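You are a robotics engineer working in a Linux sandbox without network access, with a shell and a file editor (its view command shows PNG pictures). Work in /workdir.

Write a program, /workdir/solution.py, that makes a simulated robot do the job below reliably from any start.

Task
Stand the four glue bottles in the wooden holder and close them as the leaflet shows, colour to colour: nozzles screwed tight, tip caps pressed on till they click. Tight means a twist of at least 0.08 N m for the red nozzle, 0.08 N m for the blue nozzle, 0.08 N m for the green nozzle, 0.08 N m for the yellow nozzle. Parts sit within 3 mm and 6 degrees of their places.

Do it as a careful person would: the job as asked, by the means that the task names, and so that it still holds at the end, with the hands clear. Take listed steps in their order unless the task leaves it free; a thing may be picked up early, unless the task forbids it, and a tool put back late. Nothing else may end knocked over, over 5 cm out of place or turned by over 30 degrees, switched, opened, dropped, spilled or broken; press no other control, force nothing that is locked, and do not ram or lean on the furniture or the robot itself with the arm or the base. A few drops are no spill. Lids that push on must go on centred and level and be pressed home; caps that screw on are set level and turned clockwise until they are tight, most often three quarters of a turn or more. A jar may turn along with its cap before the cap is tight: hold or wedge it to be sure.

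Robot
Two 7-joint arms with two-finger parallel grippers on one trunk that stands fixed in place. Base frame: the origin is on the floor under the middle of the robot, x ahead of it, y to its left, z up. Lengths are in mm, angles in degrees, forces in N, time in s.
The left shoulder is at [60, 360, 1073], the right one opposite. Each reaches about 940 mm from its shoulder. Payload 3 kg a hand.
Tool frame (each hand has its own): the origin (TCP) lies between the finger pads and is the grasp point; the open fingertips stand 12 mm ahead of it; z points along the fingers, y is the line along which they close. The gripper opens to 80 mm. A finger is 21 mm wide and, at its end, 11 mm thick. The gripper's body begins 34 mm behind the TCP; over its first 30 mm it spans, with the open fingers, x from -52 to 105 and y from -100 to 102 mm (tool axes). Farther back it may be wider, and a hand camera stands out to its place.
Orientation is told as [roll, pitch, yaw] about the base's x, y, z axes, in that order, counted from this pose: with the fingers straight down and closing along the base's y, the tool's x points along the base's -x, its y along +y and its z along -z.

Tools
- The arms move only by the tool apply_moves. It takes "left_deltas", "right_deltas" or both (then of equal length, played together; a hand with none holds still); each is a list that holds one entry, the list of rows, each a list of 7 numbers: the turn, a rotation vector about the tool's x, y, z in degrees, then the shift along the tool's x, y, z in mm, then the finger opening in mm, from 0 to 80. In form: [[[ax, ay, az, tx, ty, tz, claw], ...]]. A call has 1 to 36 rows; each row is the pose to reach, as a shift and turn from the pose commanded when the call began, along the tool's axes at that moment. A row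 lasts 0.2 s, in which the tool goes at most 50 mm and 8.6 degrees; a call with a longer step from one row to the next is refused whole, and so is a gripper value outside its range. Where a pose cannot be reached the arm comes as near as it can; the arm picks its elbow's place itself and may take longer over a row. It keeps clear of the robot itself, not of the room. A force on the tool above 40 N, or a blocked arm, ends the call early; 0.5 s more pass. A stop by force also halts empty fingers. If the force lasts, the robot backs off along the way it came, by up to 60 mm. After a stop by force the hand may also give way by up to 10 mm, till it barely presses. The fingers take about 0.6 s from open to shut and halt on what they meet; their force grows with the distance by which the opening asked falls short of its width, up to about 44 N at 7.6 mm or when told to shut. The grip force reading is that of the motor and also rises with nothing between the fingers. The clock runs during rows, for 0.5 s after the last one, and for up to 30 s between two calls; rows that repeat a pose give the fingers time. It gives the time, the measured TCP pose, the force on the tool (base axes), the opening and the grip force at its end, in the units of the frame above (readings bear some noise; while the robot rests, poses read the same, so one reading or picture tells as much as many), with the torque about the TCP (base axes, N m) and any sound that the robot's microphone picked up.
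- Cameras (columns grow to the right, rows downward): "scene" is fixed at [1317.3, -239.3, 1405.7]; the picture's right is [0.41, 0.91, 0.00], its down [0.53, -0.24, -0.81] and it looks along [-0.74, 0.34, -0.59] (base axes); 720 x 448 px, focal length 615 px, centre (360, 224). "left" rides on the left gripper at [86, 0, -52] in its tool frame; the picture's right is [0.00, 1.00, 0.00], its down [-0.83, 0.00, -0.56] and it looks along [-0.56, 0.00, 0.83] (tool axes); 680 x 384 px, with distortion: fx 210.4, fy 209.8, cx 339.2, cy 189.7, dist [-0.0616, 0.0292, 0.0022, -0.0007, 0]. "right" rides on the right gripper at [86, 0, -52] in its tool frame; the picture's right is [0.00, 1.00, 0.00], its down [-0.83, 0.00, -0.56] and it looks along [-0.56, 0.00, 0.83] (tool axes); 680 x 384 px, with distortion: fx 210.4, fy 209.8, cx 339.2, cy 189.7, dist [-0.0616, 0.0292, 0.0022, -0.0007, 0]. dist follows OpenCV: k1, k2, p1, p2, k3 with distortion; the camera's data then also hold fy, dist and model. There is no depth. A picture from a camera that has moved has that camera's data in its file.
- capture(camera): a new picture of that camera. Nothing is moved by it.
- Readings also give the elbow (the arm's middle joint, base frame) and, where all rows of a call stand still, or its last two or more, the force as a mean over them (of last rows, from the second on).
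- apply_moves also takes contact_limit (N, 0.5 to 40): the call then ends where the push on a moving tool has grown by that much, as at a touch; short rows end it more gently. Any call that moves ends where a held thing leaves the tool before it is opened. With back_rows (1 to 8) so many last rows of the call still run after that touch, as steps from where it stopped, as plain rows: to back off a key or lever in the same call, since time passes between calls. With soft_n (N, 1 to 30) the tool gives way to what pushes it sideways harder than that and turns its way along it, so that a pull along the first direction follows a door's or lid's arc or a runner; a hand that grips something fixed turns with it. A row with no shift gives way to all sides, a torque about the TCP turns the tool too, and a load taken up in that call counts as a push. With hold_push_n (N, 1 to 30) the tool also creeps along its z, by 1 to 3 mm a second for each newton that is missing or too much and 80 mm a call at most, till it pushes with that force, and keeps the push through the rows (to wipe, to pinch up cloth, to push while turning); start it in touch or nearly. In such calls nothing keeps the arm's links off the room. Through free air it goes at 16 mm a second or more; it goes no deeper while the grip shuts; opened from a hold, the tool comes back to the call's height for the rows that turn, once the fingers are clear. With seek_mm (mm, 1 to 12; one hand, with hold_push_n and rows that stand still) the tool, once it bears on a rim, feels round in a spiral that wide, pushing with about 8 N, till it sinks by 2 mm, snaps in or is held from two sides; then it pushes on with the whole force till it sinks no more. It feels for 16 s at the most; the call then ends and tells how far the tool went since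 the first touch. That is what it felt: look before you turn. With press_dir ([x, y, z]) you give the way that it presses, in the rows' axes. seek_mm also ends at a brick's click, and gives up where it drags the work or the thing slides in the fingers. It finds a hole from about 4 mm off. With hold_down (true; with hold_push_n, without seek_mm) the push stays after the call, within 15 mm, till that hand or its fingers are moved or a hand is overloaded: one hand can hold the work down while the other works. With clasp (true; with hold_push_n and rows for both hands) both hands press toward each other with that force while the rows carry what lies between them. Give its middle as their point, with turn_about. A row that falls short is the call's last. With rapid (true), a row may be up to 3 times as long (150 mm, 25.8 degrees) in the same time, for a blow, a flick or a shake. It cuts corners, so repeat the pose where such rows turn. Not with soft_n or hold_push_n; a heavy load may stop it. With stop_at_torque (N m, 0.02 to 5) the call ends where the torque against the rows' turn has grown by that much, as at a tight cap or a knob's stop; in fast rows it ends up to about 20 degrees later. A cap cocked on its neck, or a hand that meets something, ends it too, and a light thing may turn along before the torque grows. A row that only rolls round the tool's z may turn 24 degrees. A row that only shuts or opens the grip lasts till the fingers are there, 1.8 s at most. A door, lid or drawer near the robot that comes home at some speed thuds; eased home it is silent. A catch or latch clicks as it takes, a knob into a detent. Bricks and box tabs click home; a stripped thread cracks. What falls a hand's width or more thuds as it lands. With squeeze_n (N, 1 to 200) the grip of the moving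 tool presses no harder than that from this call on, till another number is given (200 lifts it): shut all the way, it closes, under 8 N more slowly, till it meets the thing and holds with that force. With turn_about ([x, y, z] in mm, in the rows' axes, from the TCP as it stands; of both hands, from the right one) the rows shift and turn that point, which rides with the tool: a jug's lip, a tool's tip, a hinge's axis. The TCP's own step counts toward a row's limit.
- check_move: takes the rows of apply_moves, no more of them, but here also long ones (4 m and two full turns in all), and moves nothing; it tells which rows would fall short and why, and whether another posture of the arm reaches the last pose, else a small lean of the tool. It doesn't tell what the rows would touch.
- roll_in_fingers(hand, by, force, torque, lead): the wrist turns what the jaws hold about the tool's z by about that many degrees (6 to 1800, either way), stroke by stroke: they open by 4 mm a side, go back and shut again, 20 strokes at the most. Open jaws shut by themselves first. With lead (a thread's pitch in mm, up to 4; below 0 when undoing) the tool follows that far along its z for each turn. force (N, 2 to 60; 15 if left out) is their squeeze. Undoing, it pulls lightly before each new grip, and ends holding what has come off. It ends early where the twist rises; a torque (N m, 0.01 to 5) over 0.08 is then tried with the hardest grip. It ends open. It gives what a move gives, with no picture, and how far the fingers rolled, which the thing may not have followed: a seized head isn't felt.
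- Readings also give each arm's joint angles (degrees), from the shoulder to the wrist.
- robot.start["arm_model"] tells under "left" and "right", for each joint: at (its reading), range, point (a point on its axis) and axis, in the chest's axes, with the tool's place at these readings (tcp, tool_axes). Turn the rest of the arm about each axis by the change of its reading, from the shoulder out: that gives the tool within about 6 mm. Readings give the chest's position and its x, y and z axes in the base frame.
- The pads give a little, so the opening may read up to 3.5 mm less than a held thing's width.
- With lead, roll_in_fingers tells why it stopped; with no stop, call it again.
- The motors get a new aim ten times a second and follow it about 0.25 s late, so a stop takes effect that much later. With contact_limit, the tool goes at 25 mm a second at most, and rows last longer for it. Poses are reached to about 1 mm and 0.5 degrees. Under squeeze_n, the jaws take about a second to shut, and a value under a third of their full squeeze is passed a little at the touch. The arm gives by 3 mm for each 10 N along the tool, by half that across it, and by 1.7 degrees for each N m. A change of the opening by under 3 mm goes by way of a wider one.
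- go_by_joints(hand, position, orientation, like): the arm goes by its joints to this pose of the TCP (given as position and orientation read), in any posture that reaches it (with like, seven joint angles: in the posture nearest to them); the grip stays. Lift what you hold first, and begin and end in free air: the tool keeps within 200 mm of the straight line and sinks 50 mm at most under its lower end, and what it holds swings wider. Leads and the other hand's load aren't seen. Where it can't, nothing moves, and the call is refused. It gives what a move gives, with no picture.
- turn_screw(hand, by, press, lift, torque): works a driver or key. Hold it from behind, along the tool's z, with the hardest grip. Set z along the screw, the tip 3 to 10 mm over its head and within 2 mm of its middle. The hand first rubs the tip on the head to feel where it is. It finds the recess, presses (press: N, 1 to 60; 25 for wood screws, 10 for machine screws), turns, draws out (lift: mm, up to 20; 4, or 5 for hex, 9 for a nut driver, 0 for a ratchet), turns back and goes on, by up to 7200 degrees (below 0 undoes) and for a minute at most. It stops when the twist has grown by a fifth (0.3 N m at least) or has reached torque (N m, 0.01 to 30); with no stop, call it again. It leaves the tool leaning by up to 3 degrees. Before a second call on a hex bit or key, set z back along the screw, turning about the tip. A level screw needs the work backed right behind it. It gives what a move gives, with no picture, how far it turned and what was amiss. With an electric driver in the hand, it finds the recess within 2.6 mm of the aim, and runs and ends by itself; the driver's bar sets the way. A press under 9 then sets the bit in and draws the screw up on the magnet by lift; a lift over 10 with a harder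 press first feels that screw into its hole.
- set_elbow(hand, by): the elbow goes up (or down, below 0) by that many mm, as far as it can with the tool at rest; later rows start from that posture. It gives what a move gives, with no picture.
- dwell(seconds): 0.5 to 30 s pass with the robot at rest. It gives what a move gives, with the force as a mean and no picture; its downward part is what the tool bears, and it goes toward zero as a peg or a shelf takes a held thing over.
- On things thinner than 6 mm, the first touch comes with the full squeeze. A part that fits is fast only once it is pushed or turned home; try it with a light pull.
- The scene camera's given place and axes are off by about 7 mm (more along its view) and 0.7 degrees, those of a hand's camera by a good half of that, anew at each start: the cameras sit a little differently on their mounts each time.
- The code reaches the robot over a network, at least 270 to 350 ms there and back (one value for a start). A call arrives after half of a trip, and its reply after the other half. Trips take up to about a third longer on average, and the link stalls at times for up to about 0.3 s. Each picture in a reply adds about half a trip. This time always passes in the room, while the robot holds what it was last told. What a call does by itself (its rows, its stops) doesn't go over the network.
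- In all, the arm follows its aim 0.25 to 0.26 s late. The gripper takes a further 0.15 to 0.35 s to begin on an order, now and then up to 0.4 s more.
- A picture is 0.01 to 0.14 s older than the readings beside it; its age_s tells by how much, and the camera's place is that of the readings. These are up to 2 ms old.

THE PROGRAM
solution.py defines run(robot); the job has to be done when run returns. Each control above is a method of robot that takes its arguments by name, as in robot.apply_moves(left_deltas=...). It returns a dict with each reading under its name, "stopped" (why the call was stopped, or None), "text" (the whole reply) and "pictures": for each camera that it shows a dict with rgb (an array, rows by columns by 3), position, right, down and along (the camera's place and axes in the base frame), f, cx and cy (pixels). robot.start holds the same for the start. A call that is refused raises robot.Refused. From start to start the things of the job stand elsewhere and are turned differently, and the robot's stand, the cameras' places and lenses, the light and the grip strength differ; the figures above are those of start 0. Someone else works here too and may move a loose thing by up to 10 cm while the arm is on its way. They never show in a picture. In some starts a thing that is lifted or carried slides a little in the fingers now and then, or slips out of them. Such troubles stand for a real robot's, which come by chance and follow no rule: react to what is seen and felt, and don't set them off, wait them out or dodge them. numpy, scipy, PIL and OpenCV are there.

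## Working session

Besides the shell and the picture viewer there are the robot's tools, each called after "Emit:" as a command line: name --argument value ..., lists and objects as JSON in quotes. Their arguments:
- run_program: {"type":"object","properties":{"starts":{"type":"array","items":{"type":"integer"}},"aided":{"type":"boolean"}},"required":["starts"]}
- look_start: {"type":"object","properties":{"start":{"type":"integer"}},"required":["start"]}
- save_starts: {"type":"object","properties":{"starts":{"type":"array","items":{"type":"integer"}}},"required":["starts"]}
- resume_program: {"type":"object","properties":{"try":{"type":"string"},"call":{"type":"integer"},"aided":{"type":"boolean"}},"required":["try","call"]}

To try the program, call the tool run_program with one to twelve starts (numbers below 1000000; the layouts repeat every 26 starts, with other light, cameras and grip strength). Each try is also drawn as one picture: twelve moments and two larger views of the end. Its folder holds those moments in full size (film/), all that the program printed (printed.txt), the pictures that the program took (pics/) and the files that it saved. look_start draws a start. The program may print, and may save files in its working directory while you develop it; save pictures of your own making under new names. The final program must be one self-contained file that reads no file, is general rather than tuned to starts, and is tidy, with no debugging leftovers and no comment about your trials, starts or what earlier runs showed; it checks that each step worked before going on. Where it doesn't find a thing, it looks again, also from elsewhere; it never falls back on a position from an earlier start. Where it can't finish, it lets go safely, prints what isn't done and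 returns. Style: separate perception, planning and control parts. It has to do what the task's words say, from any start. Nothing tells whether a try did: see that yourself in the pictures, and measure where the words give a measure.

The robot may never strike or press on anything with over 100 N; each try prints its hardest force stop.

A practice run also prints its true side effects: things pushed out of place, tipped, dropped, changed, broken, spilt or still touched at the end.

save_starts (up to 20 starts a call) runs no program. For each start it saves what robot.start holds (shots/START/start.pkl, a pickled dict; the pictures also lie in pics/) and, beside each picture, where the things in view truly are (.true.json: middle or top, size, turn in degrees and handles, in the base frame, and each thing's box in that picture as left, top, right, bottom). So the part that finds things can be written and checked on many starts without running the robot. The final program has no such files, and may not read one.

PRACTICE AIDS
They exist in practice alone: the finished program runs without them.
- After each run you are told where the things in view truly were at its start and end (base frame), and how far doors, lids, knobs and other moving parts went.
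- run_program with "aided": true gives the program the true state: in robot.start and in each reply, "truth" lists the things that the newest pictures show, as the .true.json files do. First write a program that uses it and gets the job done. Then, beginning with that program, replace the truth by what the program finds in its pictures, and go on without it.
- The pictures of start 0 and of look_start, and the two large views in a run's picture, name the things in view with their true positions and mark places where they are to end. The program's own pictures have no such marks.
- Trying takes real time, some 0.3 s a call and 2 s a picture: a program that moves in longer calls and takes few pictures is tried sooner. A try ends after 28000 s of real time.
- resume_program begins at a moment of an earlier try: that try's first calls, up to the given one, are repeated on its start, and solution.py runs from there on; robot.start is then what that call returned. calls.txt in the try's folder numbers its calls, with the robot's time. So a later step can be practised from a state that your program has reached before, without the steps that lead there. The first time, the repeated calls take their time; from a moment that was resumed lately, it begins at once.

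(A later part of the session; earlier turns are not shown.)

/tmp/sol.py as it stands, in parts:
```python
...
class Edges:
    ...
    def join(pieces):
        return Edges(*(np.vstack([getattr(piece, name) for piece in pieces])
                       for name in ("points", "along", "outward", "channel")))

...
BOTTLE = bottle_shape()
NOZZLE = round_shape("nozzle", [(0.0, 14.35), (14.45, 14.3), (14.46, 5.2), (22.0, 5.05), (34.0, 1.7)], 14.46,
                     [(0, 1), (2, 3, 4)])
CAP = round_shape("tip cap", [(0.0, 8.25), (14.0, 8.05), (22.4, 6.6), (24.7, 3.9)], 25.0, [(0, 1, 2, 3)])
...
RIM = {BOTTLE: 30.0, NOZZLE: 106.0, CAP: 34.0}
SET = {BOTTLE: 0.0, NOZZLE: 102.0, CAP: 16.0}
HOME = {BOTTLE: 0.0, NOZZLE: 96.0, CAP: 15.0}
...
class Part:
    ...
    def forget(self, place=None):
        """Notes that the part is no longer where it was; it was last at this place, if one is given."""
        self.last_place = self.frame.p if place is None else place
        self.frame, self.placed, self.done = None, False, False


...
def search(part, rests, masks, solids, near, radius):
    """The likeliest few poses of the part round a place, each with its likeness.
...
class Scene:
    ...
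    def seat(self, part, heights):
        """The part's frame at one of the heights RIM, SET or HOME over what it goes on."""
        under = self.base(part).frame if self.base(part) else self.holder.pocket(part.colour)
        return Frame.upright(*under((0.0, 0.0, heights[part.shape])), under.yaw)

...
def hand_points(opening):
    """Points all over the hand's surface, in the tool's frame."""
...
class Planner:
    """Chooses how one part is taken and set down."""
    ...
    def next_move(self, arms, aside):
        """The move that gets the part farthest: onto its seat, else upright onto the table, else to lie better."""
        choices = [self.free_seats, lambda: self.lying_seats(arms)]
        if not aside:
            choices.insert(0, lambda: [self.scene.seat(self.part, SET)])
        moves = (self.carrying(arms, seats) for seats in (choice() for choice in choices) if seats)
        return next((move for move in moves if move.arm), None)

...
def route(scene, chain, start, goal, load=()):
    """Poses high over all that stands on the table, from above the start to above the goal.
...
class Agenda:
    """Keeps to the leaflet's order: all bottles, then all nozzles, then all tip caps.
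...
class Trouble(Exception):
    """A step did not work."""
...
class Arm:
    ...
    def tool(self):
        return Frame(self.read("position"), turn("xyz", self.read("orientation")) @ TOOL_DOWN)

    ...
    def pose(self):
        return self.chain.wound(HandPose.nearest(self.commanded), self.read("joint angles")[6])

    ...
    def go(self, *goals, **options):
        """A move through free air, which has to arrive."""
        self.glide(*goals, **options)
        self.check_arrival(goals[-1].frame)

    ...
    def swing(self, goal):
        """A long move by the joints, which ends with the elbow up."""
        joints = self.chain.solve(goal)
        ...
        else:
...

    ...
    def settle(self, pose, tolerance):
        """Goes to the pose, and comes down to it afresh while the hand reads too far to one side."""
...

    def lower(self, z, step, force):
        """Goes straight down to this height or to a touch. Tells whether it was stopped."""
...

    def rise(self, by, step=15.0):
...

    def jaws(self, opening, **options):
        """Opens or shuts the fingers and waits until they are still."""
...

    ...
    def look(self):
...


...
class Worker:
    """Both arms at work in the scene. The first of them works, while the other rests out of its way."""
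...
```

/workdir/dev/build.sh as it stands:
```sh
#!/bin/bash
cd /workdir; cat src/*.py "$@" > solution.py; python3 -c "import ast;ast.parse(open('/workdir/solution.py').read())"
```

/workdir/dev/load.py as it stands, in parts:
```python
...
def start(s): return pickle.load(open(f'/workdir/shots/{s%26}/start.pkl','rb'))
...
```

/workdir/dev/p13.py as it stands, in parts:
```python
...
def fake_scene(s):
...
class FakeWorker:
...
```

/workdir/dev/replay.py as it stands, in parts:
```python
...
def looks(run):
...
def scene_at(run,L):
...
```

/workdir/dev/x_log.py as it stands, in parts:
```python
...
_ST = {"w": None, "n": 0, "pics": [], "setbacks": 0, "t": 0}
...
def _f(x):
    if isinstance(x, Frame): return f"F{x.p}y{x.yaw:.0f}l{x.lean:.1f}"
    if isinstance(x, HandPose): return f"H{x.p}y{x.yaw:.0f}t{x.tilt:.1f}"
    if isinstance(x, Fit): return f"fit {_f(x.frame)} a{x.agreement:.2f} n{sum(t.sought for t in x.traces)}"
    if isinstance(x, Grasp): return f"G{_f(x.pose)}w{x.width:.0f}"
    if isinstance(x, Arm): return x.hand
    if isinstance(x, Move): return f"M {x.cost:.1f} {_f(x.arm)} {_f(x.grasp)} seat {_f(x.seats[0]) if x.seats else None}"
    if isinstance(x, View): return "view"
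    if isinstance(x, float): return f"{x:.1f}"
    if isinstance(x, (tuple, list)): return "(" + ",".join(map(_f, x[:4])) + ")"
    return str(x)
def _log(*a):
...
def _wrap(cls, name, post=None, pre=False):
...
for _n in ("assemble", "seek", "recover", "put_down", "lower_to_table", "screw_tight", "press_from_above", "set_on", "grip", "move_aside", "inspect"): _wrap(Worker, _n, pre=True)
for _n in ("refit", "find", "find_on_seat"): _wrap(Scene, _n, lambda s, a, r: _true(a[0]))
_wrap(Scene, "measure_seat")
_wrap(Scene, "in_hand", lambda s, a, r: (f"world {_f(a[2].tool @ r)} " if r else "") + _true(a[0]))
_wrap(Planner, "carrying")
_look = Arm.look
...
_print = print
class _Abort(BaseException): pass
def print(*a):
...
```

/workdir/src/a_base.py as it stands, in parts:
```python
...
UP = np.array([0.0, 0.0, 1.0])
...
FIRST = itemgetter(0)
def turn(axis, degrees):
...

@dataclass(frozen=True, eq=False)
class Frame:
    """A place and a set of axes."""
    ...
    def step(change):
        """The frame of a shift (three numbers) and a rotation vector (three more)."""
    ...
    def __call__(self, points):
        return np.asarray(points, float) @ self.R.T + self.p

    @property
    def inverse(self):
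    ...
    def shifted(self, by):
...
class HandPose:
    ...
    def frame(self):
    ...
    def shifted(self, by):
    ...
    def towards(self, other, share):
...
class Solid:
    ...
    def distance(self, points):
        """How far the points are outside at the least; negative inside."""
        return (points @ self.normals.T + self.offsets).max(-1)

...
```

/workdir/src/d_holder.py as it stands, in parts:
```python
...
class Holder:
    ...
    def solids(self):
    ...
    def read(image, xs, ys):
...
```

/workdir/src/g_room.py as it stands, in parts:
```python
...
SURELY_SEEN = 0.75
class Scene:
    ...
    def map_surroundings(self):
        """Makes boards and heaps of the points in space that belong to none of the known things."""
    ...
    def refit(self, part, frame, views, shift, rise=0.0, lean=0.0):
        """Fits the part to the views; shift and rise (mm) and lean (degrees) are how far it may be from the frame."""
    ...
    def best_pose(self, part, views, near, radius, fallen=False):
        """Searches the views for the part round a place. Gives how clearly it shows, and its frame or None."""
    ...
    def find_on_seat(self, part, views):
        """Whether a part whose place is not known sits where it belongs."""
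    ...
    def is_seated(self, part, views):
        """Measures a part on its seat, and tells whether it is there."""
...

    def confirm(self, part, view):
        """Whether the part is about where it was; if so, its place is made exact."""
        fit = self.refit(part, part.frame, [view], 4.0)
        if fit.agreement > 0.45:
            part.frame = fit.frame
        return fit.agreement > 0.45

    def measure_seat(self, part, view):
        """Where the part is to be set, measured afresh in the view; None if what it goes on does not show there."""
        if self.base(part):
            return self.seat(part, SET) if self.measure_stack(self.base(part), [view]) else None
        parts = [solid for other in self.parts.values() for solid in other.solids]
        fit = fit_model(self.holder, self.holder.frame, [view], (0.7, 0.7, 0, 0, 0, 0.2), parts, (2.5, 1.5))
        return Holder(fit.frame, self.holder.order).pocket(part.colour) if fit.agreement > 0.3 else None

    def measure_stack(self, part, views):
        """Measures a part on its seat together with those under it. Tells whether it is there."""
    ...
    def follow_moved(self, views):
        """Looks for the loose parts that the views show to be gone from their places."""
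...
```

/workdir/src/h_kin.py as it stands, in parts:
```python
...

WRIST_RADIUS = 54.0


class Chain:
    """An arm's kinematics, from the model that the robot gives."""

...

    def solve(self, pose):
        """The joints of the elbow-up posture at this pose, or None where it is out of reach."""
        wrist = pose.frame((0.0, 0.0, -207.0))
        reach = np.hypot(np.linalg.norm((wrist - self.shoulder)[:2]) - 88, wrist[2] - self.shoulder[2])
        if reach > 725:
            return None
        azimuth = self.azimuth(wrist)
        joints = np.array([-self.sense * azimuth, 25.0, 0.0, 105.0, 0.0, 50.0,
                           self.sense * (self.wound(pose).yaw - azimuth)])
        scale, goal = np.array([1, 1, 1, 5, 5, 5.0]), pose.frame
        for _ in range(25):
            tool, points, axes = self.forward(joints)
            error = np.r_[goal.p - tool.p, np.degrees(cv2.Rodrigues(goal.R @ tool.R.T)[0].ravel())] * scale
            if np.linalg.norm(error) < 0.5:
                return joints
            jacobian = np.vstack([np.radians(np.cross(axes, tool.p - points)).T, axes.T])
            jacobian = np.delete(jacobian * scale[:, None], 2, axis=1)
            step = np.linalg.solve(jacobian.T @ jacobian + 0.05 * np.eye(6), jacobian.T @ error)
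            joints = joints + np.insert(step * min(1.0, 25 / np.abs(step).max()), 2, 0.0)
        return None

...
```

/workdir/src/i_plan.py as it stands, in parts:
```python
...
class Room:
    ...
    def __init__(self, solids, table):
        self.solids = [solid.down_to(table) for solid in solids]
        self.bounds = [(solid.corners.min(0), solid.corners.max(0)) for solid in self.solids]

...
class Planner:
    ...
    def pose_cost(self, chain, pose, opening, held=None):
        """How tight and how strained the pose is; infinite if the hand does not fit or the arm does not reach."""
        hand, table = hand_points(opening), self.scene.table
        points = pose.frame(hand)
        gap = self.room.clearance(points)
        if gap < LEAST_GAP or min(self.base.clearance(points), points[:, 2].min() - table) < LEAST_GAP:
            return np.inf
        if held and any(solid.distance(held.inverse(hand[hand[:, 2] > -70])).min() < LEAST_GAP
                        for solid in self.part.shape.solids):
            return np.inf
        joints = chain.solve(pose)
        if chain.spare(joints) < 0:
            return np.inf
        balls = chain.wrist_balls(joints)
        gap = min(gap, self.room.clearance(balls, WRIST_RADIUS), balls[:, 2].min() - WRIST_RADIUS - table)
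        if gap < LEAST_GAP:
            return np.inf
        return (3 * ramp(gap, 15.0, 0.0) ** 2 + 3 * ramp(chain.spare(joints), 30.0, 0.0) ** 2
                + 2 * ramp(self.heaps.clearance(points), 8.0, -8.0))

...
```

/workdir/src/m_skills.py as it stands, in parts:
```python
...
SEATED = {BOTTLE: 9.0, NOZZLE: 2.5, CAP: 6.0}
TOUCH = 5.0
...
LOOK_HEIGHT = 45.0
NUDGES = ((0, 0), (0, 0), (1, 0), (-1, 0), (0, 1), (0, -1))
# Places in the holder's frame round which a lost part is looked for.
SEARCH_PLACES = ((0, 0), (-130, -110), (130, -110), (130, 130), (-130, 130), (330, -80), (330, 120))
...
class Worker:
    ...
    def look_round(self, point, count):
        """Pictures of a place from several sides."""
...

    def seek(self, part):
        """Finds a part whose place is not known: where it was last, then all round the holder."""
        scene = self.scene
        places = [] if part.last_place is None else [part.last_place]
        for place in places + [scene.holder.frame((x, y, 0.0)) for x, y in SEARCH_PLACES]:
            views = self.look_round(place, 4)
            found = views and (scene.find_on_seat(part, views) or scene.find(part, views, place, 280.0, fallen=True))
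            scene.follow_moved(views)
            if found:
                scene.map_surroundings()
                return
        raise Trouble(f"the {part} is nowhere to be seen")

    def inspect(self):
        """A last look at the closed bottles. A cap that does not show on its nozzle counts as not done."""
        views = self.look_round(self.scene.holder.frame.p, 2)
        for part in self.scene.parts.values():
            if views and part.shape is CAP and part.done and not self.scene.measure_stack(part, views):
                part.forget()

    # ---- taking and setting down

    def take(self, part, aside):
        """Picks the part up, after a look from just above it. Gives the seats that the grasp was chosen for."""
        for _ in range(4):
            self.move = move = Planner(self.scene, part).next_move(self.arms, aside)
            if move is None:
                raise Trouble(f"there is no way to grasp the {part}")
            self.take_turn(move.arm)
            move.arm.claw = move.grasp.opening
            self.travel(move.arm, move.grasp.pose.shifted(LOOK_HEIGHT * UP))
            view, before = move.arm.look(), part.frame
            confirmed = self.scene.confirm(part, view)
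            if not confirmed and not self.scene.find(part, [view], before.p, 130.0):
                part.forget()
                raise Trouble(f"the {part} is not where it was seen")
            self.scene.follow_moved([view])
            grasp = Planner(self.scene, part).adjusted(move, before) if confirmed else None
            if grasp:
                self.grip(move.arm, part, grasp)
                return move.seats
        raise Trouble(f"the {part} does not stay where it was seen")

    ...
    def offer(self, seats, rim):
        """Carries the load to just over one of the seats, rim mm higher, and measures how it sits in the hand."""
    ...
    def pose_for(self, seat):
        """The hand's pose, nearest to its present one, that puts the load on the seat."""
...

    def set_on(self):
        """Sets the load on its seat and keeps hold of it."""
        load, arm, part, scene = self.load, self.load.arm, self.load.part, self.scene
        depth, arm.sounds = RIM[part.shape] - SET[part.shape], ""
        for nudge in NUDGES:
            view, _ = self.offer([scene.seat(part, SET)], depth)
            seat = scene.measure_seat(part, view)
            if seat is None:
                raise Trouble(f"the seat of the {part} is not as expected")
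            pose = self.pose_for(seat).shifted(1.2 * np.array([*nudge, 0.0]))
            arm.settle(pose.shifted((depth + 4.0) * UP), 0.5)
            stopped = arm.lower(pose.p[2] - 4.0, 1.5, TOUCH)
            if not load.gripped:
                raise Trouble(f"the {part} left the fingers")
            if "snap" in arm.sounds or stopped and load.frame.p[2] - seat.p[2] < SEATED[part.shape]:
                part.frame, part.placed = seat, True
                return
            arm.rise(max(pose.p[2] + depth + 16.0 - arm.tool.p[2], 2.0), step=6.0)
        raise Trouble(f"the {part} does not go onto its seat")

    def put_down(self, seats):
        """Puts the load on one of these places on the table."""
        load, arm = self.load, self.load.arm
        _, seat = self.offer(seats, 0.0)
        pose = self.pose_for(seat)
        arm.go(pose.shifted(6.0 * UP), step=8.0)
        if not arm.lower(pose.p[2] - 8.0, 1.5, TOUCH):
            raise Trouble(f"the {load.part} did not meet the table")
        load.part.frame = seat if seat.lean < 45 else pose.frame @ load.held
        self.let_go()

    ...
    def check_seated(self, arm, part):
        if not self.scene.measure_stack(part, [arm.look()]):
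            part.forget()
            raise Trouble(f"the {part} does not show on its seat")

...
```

```bash
cd /workdir/dev && cat > q4.py <<'E'
from replay import *
for run,n,name in [('015_start13',135,'blue nozzle'),('015_start8',144,'green nozzle'),('017_start17',263,'green tip cap'),('017_start18',313,'yellow tip cap'),('017_start21',169,'blue nozzle'),('023_start16',196,'yellow nozzle'),('023_start24',241,'blue tip cap'),('023_start4',102,'red nozzle'),('023_start8',162,'green nozzle')]:
    L=[l for l in looks(run) if l['n']==n][0]; S=scene_at(run,L); t=[t for t in L['truth'] if t['name']==name][0]
    p=[p for p in S.parts.values() if str(p)==name][0]; new=np.r_[t['centre'][:2],745]
    H=S.holder.frame.inverse
    print(run,name,'uv',H(p.frame.p)[:2].round(),'->',H(new)[:2].round(),'moved',np.linalg.norm((new-p.frame.p)[:2]).round(),'holder gap',min(s.distance(new) for s in S.holder.solids).round(),'nearest',min(np.linalg.norm((o.frame.p-new)[:2]) for o in S.parts.values() if o is not p and o.frame).round())
E
python3 q4.py; cd ..; python3 - <<'E'
import sys; sys.path.insert(0,'/workdir/dev')
from p13 import *
A=[]
for s in range(26):
    S=fake_scene(s); H=S.holder.frame.inverse
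    A+= [np.r_[H(p.frame.p)[:2],p.stage] for p in S.parts.values() if p.frame]
    print(s,S.holder.frame.p[:2].round(),round(S.holder.frame.yaw),end=' | ')
A=np.array(A); print(); print(A[:,:2].min(0),A[:,:2].max(0))
E
```

```text
015_start13 blue nozzle uv [ 77. 150.] -> [  8. 206.] moved 89.0 holder gap 163.0 nearest 157.0
015_start8 green nozzle uv [-27. 201.] -> [-78. 127.] moved 90.0 holder gap 85.0 nearest 135.0
017_start17 green tip cap uv [ -5. -79.] -> [  17. -132.] moved 58.0 holder gap 89.0 nearest 132.0
017_start18 yellow tip cap uv [-45. -80.] -> [-139.  -95.] moved 95.0 holder gap 53.0 nearest 105.0
017_start21 blue nozzle uv [-176.   58.] -> [-183.  -38.] moved 97.0 holder gap 32.0 nearest 96.0
023_start16 yellow nozzle uv [169. -88.] -> [ 71. -94.] moved 98.0 holder gap 52.0 nearest 48.0
023_start24 blue tip cap uv [121. -85.] -> [  48. -113.] moved 78.0 holder gap 70.0 nearest 114.0
023_start4 red nozzle uv [  9. 187.] -> [102. 213.] moved 97.0 holder gap 171.0 nearest 156.0
023_start8 green nozzle uv [-27. 201.] -> [-90. 209.] moved 64.0 holder gap 167.0 nearest 208.0
0 [664.  59.] 0 | 1 [658.  -1.] -45 | 2 [587. -68.] -45 | 3 [518.  60.] 0 | 4 [722. -75.] -45 | 5 [614. 162.] 0 | 6 [465. 109.] 0 | 7 [477.  61.] 0 | 8 [613. 159.] 0 | 9 [619.  59.] 0 | 10 [584. -70.] -45 | 11 [616.  63.] 0 | 12 [667.  64.] 0 | 13 [571.  63.] 0 | 14 [621.  55.] 0 | 15 [518. 161.] 0 | 16 [668.  65.] 0 | 17 [566.  61.] 0 | 18 [564. 163.] 0 | 19 [517. 159.] 0 | 20 [465.  61.] 0 | 21 [656. -70.] -45 | 22 [573. 160.] 0 | 23 [466. 114.] 0 | 24 [615. 115.] 0 | 25 [625.  59.] 0 | 
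[-207.3  -194.92] [213.33 212.26]
```

```bash
cd /workdir/dev && cat > q5.py <<'E'
from p13 import *
import cProfile,pstats
w=FakeWorker(4); S=w.scene
for p in S.parts.values():
    if p.shape is BOTTLE: p.frame=S.seat(p,HOME); p.placed=p.done=True
p=S.parts[NOZZLE,'red']
print(len(hand_points(44.)))
cProfile.run('m=Planner(S,p).next_move(w.arms,False)','/tmp/prof'); print(m.cost)
pstats.Stats('/tmp/prof').sort_stats('cumtime').print_stats(22)
E
python3 q5.py | cut -c1-150 | grep -v "^$"
```

```text
3145
5.545187876942964
Mon Dec 21 14:47:17 2026    /tmp/prof
         2225761 function calls in 20.339 seconds
   Ordered by: cumulative time
   List reduced from 184 to 22 due to restriction <22>
   ncalls  tottime  percall  cumtime  percall filename:lineno(function)
        1    0.000    0.000   20.393   20.393 {built-in method builtins.exec}
        1    0.000    0.000   20.393   20.393 <string>:1(<module>)
        1    0.000    0.000   20.370   20.370 /tmp/sol.py:1319(next_move)
        2    0.000    0.000   20.370   10.185 /tmp/sol.py:1325(<genexpr>)
        1    0.000    0.000   20.370   20.370 {built-in method builtins.next}
        1    0.284    0.284   20.369   20.369 /tmp/sol.py:1297(carrying)
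     5491    0.108    0.000   18.113    0.003 /tmp/sol.py:1264(pose_cost)
     7219    4.512    0.001   13.435    0.002 /tmp/sol.py:1167(clearance)
   363840    7.685    0.000    7.685    0.000 {method 'reduce' of 'numpy.ufunc' objects}
    37595    1.662    0.000    3.827    0.000 /tmp/sol.py:158(distance)
   261206    0.267    0.000    3.679    0.000 {method 'all' of 'numpy.ndarray' objects}
    47221    0.069    0.000    3.234    0.000 {method 'max' of 'numpy.ndarray' objects}
     1629    0.277    0.000    2.046    0.001 /tmp/sol.py:1062(solve)
     1629    0.010    0.000    1.424    0.001 {built-in method builtins.any}
     4887    0.299    0.000    1.415    0.000 /tmp/sol.py:1271(<genexpr>)
    46758    0.066    0.000    1.326    0.000 {method 'min' of 'numpy.ndarray' objects}
    21999    0.923    0.000    1.163    0.000 /tmp/sol.py:39(turn)
     8263    0.151    0.000    0.958    0.000 /tmp/sol.py:113(frame)
```

```bash
cd /workdir && python3 - <<'E'
p='src/a_base.py'; s=open(p).read()
s=s.replace("return (points @ self.normals.T + self.offsets).max(-1)","return ((self.normals @ points.T).T + self.offsets).max(-1)")
s=s.replace("        return np.asarray(points, float) @ self.R.T + self.p\n","        return np.asarray(points, float) @ self.R.T + self.p\n")
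open(p,'w').write(s)
p='src/i_plan.py'; s=open(p).read()
a=s.index("        self.bounds = "); b=s.index("@dataclass\nclass Grasp")
s=s[:a]+'''        self.bounds = np.reshape([(solid.corners.min(0), solid.corners.max(0)) for solid in self.solids], (-1, 2, 3))

    def clearance(self, points, radius=0.0):
        """The gap, up to 20 mm, between the nearest solid and balls round the points."""
        gap, points = 20.0 + radius, np.asfortranarray(points)
        apart = np.maximum(self.bounds[:, 0] - points.max(0), points.min(0) - self.bounds[:, 1]).max(1)
        for k in np.argsort(apart):
            if gap <= max(apart[k], 0.0):
                break
            near = ((points > self.bounds[k, 0] - gap) & (points < self.bounds[k, 1] + gap)).all(1)
            gap = self.solids[k].distance(points[near]).min(initial=gap)
        return float(gap - radius)


'''+s[b:]
s=s.replace('''        hand, table = hand_points(opening), self.scene.table
        points = pose.frame(hand)
''','''        if not chain.may_reach(pose):
            return np.inf
        hand, table = hand_points(opening), self.scene.table
        points = pose.frame(hand)
''')
open(p,'w').write(s)
p='src/h_kin.py'; s=open(p).read()
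a=s.index("    def solve(self"); b=s.index("        joints = np.array([-self.sense")
s=s[:a]+'''    def may_reach(self, pose):
        """A quick test that rules out the poses that are plainly too far away."""
        way = pose.frame((0.0, 0.0, -WRIST_LENGTH)) - self.shoulder
        return np.hypot(np.linalg.norm(way[:2]) - WRIST_OFFSET, way[2]) < ARM_LENGTH

    def solve(self, pose):
        """The joints of the elbow-up posture at this pose, or None where it is out of reach."""
        if not self.may_reach(pose):
            return None
        azimuth = self.azimuth(pose.frame((0.0, 0.0, -WRIST_LENGTH)))
'''+s[b:]
s=s.replace("WRIST_RADIUS = 54.0\n","WRIST_RADIUS = 54.0\nWRIST_LENGTH = 207.0\nWRIST_OFFSET = 88.0\nARM_LENGTH = 725.0\n")
open(p,'w').write(s)
E
cd dev; python3 q5.py | cut -c1-150 | grep -v "^$" | head -20
```

```text
3145
5.545187876942964
Mon Dec 21 14:47:41 2026    /tmp/prof
         1189210 function calls in 4.818 seconds
   Ordered by: cumulative time
   List reduced from 191 to 22 due to restriction <22>
   ncalls  tottime  percall  cumtime  percall filename:lineno(function)
        1    0.000    0.000    4.866    4.866 {built-in method builtins.exec}
        1    0.000    0.000    4.866    4.866 <string>:1(<module>)
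        1    0.000    0.000    4.844    4.844 /tmp/sol.py:1330(next_move)
        2    0.000    0.000    4.844    2.422 /tmp/sol.py:1336(<genexpr>)
        1    0.000    0.000    4.844    4.844 {built-in method builtins.next}
        1    0.171    0.171    4.843    4.843 /tmp/sol.py:1308(carrying)
     5491    0.020    0.000    3.287    0.001 /tmp/sol.py:1273(pose_cost)
      165    0.224    0.001    1.867    0.011 /tmp/sol.py:1070(solve)
    21999    0.619    0.000    0.800    0.000 /tmp/sol.py:39(turn)
     2547    0.388    0.000    0.707    0.000 /tmp/sol.py:1047(forward)
     8263    0.120    0.000    0.705    0.000 /tmp/sol.py:113(frame)
     5656    0.076    0.000    0.700    0.000 /tmp/sol.py:1065(may_reach)
```

```bash
cd /workdir && python3 - <<'E'
import re,glob,numpy as np
R={}
for f in sorted(glob.glob('runs/023_*/log.txt')+glob.glob('runs/017_*/log.txt')+glob.glob('runs/015_*/log.txt')):
    kind=None
    for l in open(f):
        m=re.search(r'measure_seat \w+ (.*?) -> F',l)
        if m: kind=m.group(1)
        m=re.search(r'lower (\S+) 1.5 5.0 -> (\w+) \| \[(.*?)\]',l)
        if m and kind:
            R.setdefault(kind,[]).append((round(float(m.group(3).split()[2])-float(m.group(1))-4,1),m.group(2)[0])); kind=None
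for k in R: print(k,' '.join(f"{a}{'' if b=='T' else '*'}" for a,b in sorted(R[k])))
E
grep -n "assemble green nozzle" -A 42 runs/023_start25/log.txt | grep "settle\|lower\|measure_seat\|in_hand\|refit" | cut -c1-190
```

```text
bottle -0.7 -0.5 -0.5 -0.4 -0.4 -0.4 -0.3 -0.3 -0.3 -0.3 -0.3 -0.2 -0.2 -0.2 -0.2 -0.2 -0.2 -0.2 -0.1 -0.1 -0.1 -0.1 -0.1 -0.1 -0.1 0.0 0.0 0.0 0.1 0.1 0.1 0.1 0.2 0.2 0.2 0.2 0.2 0.2 0.2 0.2 0.2 0.2 0.2 0.3 0.3 0.3 0.3 0.3 0.3 0.4 0.4 0.4 0.4 0.4 0.4 0.4 0.5 0.5 0.5 0.5 0.5 0.5 0.5 0.6 0.6 0.6 0.6 0.6 0.7 0.7 0.7 0.7 0.8 0.8 0.9 0.9 1.1 1.2 1.3 1.4 1.7 1.9 2.3 4.4 26.6 27.5 27.9 28.0 29.1 30.5
nozzle -1.0 -0.6 -0.5 -0.4 -0.3 -0.3 -0.3 -0.3 -0.3 -0.2* -0.2 -0.2 -0.2 -0.2 -0.2 -0.1 -0.1 -0.1 -0.1 -0.1 -0.1 -0.1 0.0 0.0 0.0 0.0 0.1 0.1 0.1 0.1 0.1 0.1 0.1 0.1 0.2 0.2 0.2 0.2 0.2 0.2 0.3 0.3 0.3 0.3 0.3 0.3 0.3 0.4 0.4 0.4 0.4 0.4 0.4 0.5 0.5 0.5 0.5 0.5 0.6 0.7 0.7 0.7 0.8 0.8 0.8 0.8 0.9 1.0 1.0 1.1 1.3 1.4 1.5 3.2 4.4 4.5 4.5 5.0
tip cap -0.9* -0.8 -0.7* -0.5 -0.5 -0.3 -0.3 -0.2 -0.2 -0.2 -0.2 -0.2 -0.2 -0.1 0.0 0.0 0.1 0.1 0.1 0.1 0.1 0.1 0.2 0.2 0.2 0.2 0.2 0.2 0.2 0.3 0.3 0.3 0.3 0.4 0.4 0.4 0.4 0.4 0.4 0.4 0.5 0.5 0.5 0.5 0.5 0.6 0.7 0.7 0.7 0.7 0.7 0.7 0.7 0.8 0.9 0.9 1.0 1.1 1.1 1.1 1.2 1.3 1.3 1.7 1.8 1.8 2.3 17.1 17.2
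180-#156    refit green nozzle F[598.4  -7.1 739.9]y35l0.0 4.0 -> fit F[598.4  -5.4 739.9]y35l0.0 a0.92 n71 TRUE 598 -7 740 y52 t0 
182-#157    settle H[598.4  -5.4 794. ]y90t-22.5 1.2 -> None | [598.7  -5.1 794.5] F[0.1 0.2 0.1] op44.3 gf0.0   
183-#158    lower 757.0 3.0 5.0 -> False | [598.2  -5.2 756.9] F[0.5 0.8 1.3] op44.3 gf0.1   
187-#164    in_hand green nozzle F[ 6.6  0.  15.6]y-123l157.7 -> F[ 5.7  0.  15.2]y-123l159.3 world F[646.9  60.8 870.8]y35l1.7 TRUE 647 59 870 y51 t0 
188-#164    refit green bottle F[647.2  59.9 747.9]y90l0.0 1.2 0.0 -> fit F[647.3  60.2 747.9]y90l0.0 a0.66 n93 TRUE 647 60 748 y90 t0 
189-#164    measure_seat green nozzle -> F[647.3  60.2 849.9]y90l0.0  
190-#165    settle H[647.4  60.2 874.2]y90t-20.7 0.5 -> None | [647.1  60.2 874.1] F[ 1.5 -0.9 -0.8] op28.0 gf26.6   
191-#166    lower 862.2 1.5 5.0 -> True | [648.3  60.  871.2] F[-0.2  0.2  0.8] op28.0 gf26.3  stopped in row 6  
193-#169    in_hand green nozzle F[ 5.7  0.  15.2]y-123l159.3 -> F[ 5.1  0.  15.9]y-123l158.8 world F[645.9  61.8 868. ]y35l0.6 TRUE 646 59 868 y51 t2 
194-#169    refit green bottle F[647.3  60.2 747.9]y90l0.0 1.2 0.0 -> fit F[646.8  60.1 747.9]y90l0.0 a0.55 n99 TRUE 647 60 748 y90 t0 
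195-#169    measure_seat green nozzle -> F[646.8  60.1 849.9]y90l0.0  
196-#174    settle H[646.8  59.1 874.6]y90t-21.2 0.5 -> None | [646.   59.4 874.4] F[-0.1  0.2 -0.3] op28.0 gf25.8   
197-#175    lower 862.6 1.5 5.0 -> True | [646.5  59.3 871.1] F[1.1 0.3 0.5] op28.0 gf26.7  stopped in row 6  
199-#178    in_hand green nozzle F[ 5.1  0.  15.9]y-123l158.8 -> F[ 5.3  0.  15.7]y-123l158.8 world F[646.1  59.9 870.1]y35l0.2 TRUE 646 58 869 y51 t1 
200-#178    refit green bottle F[646.8  60.1 747.9]y90l0.0 1.2 0.0 -> fit F[647.3  60.2 747.9]y89l0.0 a0.63 n99 TRUE 647 60 748 y90 t0 
201-#178    measure_seat green nozzle -> F[647.3  60.2 849.9]y89l0.0  
202-#183    settle H[648.5  59.5 874.5]y89t-21.2 0.5 -> None | [647.9  59.6 874.5] F[-0.1 -0.7  0.1] op28.0 gf26.2   
203-#184    lower 862.5 1.5 5.0 -> True | [647.7  59.7 870.9] F[ 0.  -0.3  0.9] op28.0 gf26.4  stopped in row 5  
205-#187    in_hand green nozzle F[ 5.3  0.  15.7]y-123l158.8 -> F[ 5.3 -0.  15.8]y-123l158.3 world F[647.8  60.4 869.6]y34l0.4 TRUE 648 58 869 y51 t1 
206-#187    refit green bottle F[647.3  60.2 747.9]y89l0.0 1.2 0.0 -> fit F[647.2  60.  747.9]y90l0.0 a0.64 n99 TRUE 647 60 748 y90 t0 
207-#187    measure_seat green nozzle -> F[647.2  60.  849.9]y90l0.0  
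208-#192    settle H[645.9  59.1 874.6]y90t-21.7 0.5 -> None | [646.5  59.2 874.9] F[-0.3  0.4 -0.6] op28.0 gf26.3   
209-#193    lower 862.6 1.5 5.0 -> True | [646.7  59.  871.1] F[-0.1 -0.4  1.1] op28.0 gf26.1  stopped in row 6  
211-#196    in_hand green nozzle F[ 5.3 -0.  15.8]y-123l158.3 -> F[ 5.4 -0.  15.6]y-123l159.0 world F[646.3  59.5 869.8]y35l0.8 TRUE 646 57 869 y52 t1 
212-#196    refit green bottle F[647.2  60.  747.9]y90l0.0 1.2 0.0 -> fit F[647.4  60.1 747.9]y89l0.0 a0.70 n99 TRUE 647 60 748 y90 t0 
213-#196    measure_seat green nozzle -> F[647.4  60.1 849.9]y89l0.0  
214-#197    settle H[647.4  60.7 874.4]y89t-21.0 0.5 -> None | [647.2  60.7 874.3] F[-0.3  0.  -0.5] op28.0 gf26.2   
215-#198    lower 862.4 1.5 5.0 -> True | [647.2  60.9 866.8] F[-0.1  0.6  0.6] op28.0 gf26.4  stopped in row 8  
219-#204    refit green bottle F[647.4  60.1 747.9]y89l0.0 1.2 0.0 -> fit F[647.   59.1 747.9]y90l0.0 a0.77 n47 TRUE 647 59 748 y90 t0 
```

```bash
cd /workdir && python3 - <<'E'
import re,glob,numpy as np
np.set_printoptions(precision=2,suppress=True,linewidth=200)
R={}
for f in sorted(glob.glob('runs/023_*/log.txt')+glob.glob('runs/017_*/log.txt')):
    L=open(f).read().split('\n')
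    for l,n in zip(L,L[1:]):
        m=re.search(r'refit \w+ (.*?) F\[(.*?)\]y\S+ 4.0 -> fit F\[(.*?)\]y\S+ a(\S+) n\d+ TRUE (\S+) (\S+) (\S+)',l); g=re.search(r'> grip .*\]y(\S+?)t(\S+?)w',n)
        if m and g:
            a,b=[np.array(m.group(k).split(),float) for k in (2,3)]; t=np.array(m.groups()[4:7],float)
            y=np.radians(float(g.group(1))); X=np.array([np.cos(y),np.sin(y),0]); Y=np.array([-X[1],X[0],0])
            R.setdefault(m.group(1),[]).append([(a-t)@X,(b-t)@X,(a-t)@Y,(b-t)@Y,(a-t)[2],float(g.group(2))])
for k in R:
    A=np.array(R[k]); A=A[np.abs(A[:,0]-A[:,1])<4]
    print(k,len(A),'mean',A.mean(0),'std',A.std(0),'avg x',(A[:,0]+A[:,1]).mean()/2,(A[:,0]+A[:,1]).std()/2)
    for lo,hi in((-40,-10),(-10,-1),(-1,1),(1,60)):
        B=A[(A[:,5]>lo)&(A[:,5]<=hi)]
        if len(B): print('   tilt',lo,hi,len(B),B[:,:2].mean(0),B[:,:2].std(0))
E
```

```text
bottle 39 mean [-0.13 -0.12  0.09  0.03 -0.12  1.03] std [ 0.39  0.45  0.37  0.49  0.29 10.86] avg x -0.12227565074053892 0.32831368152128065
   tilt -40 -10 5 [-0.1  -0.27] [0.21 0.38]
   tilt -1 1 28 [-0.16 -0.15] [0.42 0.42]
   tilt 1 60 6 [0.02 0.17] [0.32 0.53]
tip cap 34 mean [ 0.01  0.68  0.01  0.07 -0.06 -1.99] std [ 0.54  0.66  0.44  0.38  0.26 10.65] avg x 0.3443679211901371 0.49741029811478993
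   tilt -40 -10 5 [0.15 1.31] [0.41 0.96]
   tilt -10 -1 2 [ 0.37 -0.13] [0.72 0.36]
   tilt -1 1 20 [0.11 0.65] [0.52 0.49]
   tilt 1 60 7 [-0.45  0.54] [0.32 0.5 ]
nozzle 39 mean [ 0.    0.58  0.04 -0.03 -0.11 -0.19] std [0.63 0.6  0.46 0.39 0.28 7.69] avg x 0.288509152506132 0.41825134281555937
   tilt -40 -10 5 [0.06 0.75] [0.33 0.8 ]
   tilt -10 -1 1 [0.25 1.21] [0. 0.]
   tilt -1 1 24 [0.13 0.54] [0.62 0.52]
   tilt 1 60 9 [-0.4   0.49] [0.65 0.66]
```

```bash
cd /workdir && python3 - <<'E'
p='src/g_room.py'; s=open(p).read()
a=s.index("    def confirm("); b=s.index("    def measure_seat(")
s=s[:a]+'''    def confirm(self, part, view):
        """Whether the part is about where it was. If it has not moved, the old and the new measure count alike."""
        fit = self.refit(part, part.frame, [view], 4.0)
        if fit.agreement > 0.45:
            change = (part.frame.inverse @ fit.frame).change
            part.frame = part.frame @ Frame.step(change / 2) if np.linalg.norm(change[:3]) < 2.5 else fit.frame
        return fit.agreement > 0.45

'''+s[b:]
open(p,'w').write(s)

p='src/m_skills.py'; s=open(p).read()
s=s.replace("NUDGES = ((0, 0), (0, 0), (1, 0), (-1, 0), (0, 1), (0, -1))\n","# Offsets from a seat that are tried in turn, across the closing line of the fingers and along it.\nNUDGES = ((0, 0), (1.2, 0), (-1.2, 0), (0, 1.2), (0, -1.2), (2.5, 0), (-2.5, 0))\n")
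a=s.index("    def set_on("); b=s.index("    def put_down(")
s=s[:a]+'''    def set_on(self):
        """Sets the load on its seat and keeps hold of it."""
        load, arm, part, scene = self.load, self.load.arm, self.load.part, self.scene
        depth, arm.sounds, seat = RIM[part.shape] - SET[part.shape], "", None
        for nudge in NUDGES:
            view, _ = self.offer([scene.seat(part, SET)], depth)
            measured = scene.measure_seat(part, view)
            # A seat that is gone after a try has come up with the part, and has to go back down with it.
            caught, seat = measured is None, measured or seat
            if seat is None:
                raise Trouble(f"the seat of the {part} is not as expected")
            pose = self.pose_for(seat)
            pose = pose.shifted(turn("z", pose.yaw) @ (*nudge, 0.0) * (not caught))
            arm.settle(pose.shifted((depth + 4.0) * UP), 0.5)
            arm.lower(pose.p[2] - 7.0, 1.5, TOUCH)
            if not load.gripped:
                raise Trouble(f"the {part} left the fingers")
            if "snap" in arm.sounds or load.frame.p[2] - seat.p[2] < SEATED[part.shape] + 2.5 * caught:
                part.frame, part.placed = seat, True
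                return
            arm.rise(max(pose.p[2] + depth + 16.0 - arm.tool.p[2], 2.0), step=6.0)
        raise Trouble(f"the {part} does not go onto its seat")

'''+s[b:]
a=s.index("    def seek("); b=s.index("    # ---- taking and setting down")
s=s[:a]+'''    def seek(self, part):
        """Finds a part whose place is not known: where it was last, then all round the holder."""
        scene, best = self.scene, (0.0, None)
        places = [] if part.last_place is None else [part.last_place]
        for place in places + [scene.holder.frame((x, y, 0.0)) for x, y in SEARCH_PLACES]:
            views = self.look_round(place, 4)
            if views and scene.find_on_seat(part, views):
                return
            best = max(best, scene.best_pose(part, views, place, 280.0, fallen=True), key=FIRST)
            part.frame = best[1] if best[0] > SURELY_SEEN else None
            scene.follow_moved(views)
            if part.frame:
                break
        part.frame = best[1]
        if part.frame is None:
            raise Trouble(f"the {part} is nowhere to be seen")
        scene.map_surroundings()

    def inspect(self):
        """A last look at the closed bottles. A cap that does not show on its nozzle counts as not done."""
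        views = self.look_round(self.scene.holder.frame.p, 2)
        for part in self.scene.parts.values():
            if views and part.shape is CAP and part.done and not self.scene.is_seated(part, views):
                part.forget()

'''+s[b:]
s=s.replace("        if not self.scene.measure_stack(part, [arm.look()]):","        if not self.scene.is_seated(part, [arm.look()]):")
s=s.replace('''            if move is None:
                raise Trouble(f"there is no way to grasp the {part}")
''','''            if move is None:
                if not aside:
                    part.forget()
                raise Trouble(f"there is no way to grasp the {part}")
''')
open(p,'w').write(s)
E
cd dev; cat > q6.py <<'E'
from p13 import *
def trial(s):
    rng=np.random.default_rng(s); out=[]; n=0
    w=FakeWorker(s); S=w.scene; H=S.holder.frame
    for p in list(S.parts.values()):
        if p.shape is BOTTLE: p.frame=S.seat(p,HOME); p.placed=p.done=True
    for shape in (NOZZLE,CAP):
        for c in S.holder.order:
            p=S.parts[shape,c]; f0=p.frame
            if f0:
              for k in range(5):
                for _ in range(100):
                    a=rng.uniform(0,6.283); q=f0.p+rng.uniform(55,100)*np.array([np.cos(a),np.sin(a),0]); uv=H.inverse(q)
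                    if abs(uv[0])<213 and -195<uv[1]<215 and min(x.distance(q+5*UP) for x in S.solids(p))>30: break
                p.frame=Frame(q,f0.R); m=Planner(S,p).next_move(w.arms,False); n+=1
                if m is None: out.append(f"{p.shape.kind[0]}{uv[:2].round()}d{min(np.linalg.norm(q+16*UP-a.chain.shoulder) for a in w.arms):.0f}")
            p.frame=S.seat(p,HOME); p.placed=p.done=True
    return s,n,out
if __name__=='__main__':
    from multiprocessing import Pool
    with Pool(2) as P:
        for r in P.imap(trial,range(26)): print(*r,flush=True)
E
time python3 q6.py
```

```text
0 40 []
1 40 ['n[139.  79.]d875']
2 40 []
3 40 []
4 40 ['n[ 67. 161.]d949', 'n[ 90. 187.]d981', 'n[ 86. 202.]d987', 'n[ 58. 104.]d896', 't[ 72. 111.]d908', 't[ 56. 128.]d916', 't[ 5. 74.]d852']
5 40 []
6 40 []
7 40 []
8 40 []
9 40 []
10 40 []
11 40 []
12 40 ['n[189. -42.]d921']
13 40 []
14 40 []
15 40 []
16 40 []
17 40 []
18 40 []
19 40 []
20 40 []
21 40 ['t[130. 157.]d913']
22 40 []
23 40 []
24 40 []
25 40 []
real	5m23.414s
user	10m35.006s
sys	0m0.833s
```

```bash
cd /workdir && cat > dev/x_drop.py <<'E'

# ---- dev only: drop things on purpose
_DROP = dict(shapes=(BOTTLE,), chance=0.8, most=4, stop_stage=1)
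_MAX_SETBACKS = 12
_travel = Worker.travel
_dropped = []
def _travel2(self, arm, goal):
    if "rng" not in _ST: _ST["rng"] = np.random.default_rng(int(abs(arm.robot.start["left_force"][0] * 1e3) + arm.robot.start["pictures"]["left"]["rgb"].sum() % 100000))
    rng = _ST["rng"]
    if self.load and self.load.part.shape in _DROP["shapes"] and self.load.part not in _dropped:
        _dropped.append(self.load.part)
        if rng.random() < _DROP["chance"] and _ST.setdefault("drops", 0) < _DROP["most"]:
            _ST["drops"] += 1
            load = [self.load.held(solid.corners) for solid in self.load.part.shape.solids]
            above, *others = route(self.scene, arm.chain, arm.pose, goal, load)
            how = rng.choice(3, p=(0.6, 0.3, 0.1))
            if how == 0: arm.go(arm.pose.towards(above, rng.uniform(0.6, 1.0)))
            elif how == 1: arm.go(above); arm.swing(above.towards(others[0], rng.uniform(0.1, 0.9)))
            else: _travel(self, arm, goal)
            _log("DROP", self.load.part, how, _f(self.load.frame))
            arm.jaws(min(self.load.grasp.width + 6, 80)); arm.jaws(0.0, squeeze_n=30)
            raise Trouble("dropped on purpose")
    _travel(self, arm, goal)
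Worker.travel = _travel2
_next = Agenda.next_step
def _next2(self):
    r = _next(self)
    if r and r[0] == "assemble" and r[1].stage >= _DROP["stop_stage"]:
        _log("BELIEF", *[f"{p}:{_f(p.frame)}" for p in self.scene.parts.values()]); _print("stage done"); raise _Abort()
    return r
Agenda.next_step = _next2
E
python3 - <<'E'
p='/workdir/dev/x_log.py'; s=open(p).read()
s=s.replace('''for _n in ("refit", "find", "find_on_seat"):''','''for _n in ("refit", "find", "best_pose", "find_on_seat", "is_seated"):''')
s=s.replace('''    if isinstance(x, float): return f"{x:.1f}"''','''    if isinstance(x, float): return f"{x:.2f}" if abs(x) < 1.3 else f"{x:.1f}"''')
s=s.replace('''_wrap(Planner, "carrying")''','''_wrap(Planner, "next_move")''')
open(p,'w').write(s)
E
dev/build.sh dev/x_log.py dev/x_drop.py
```

```text
(no output)
```

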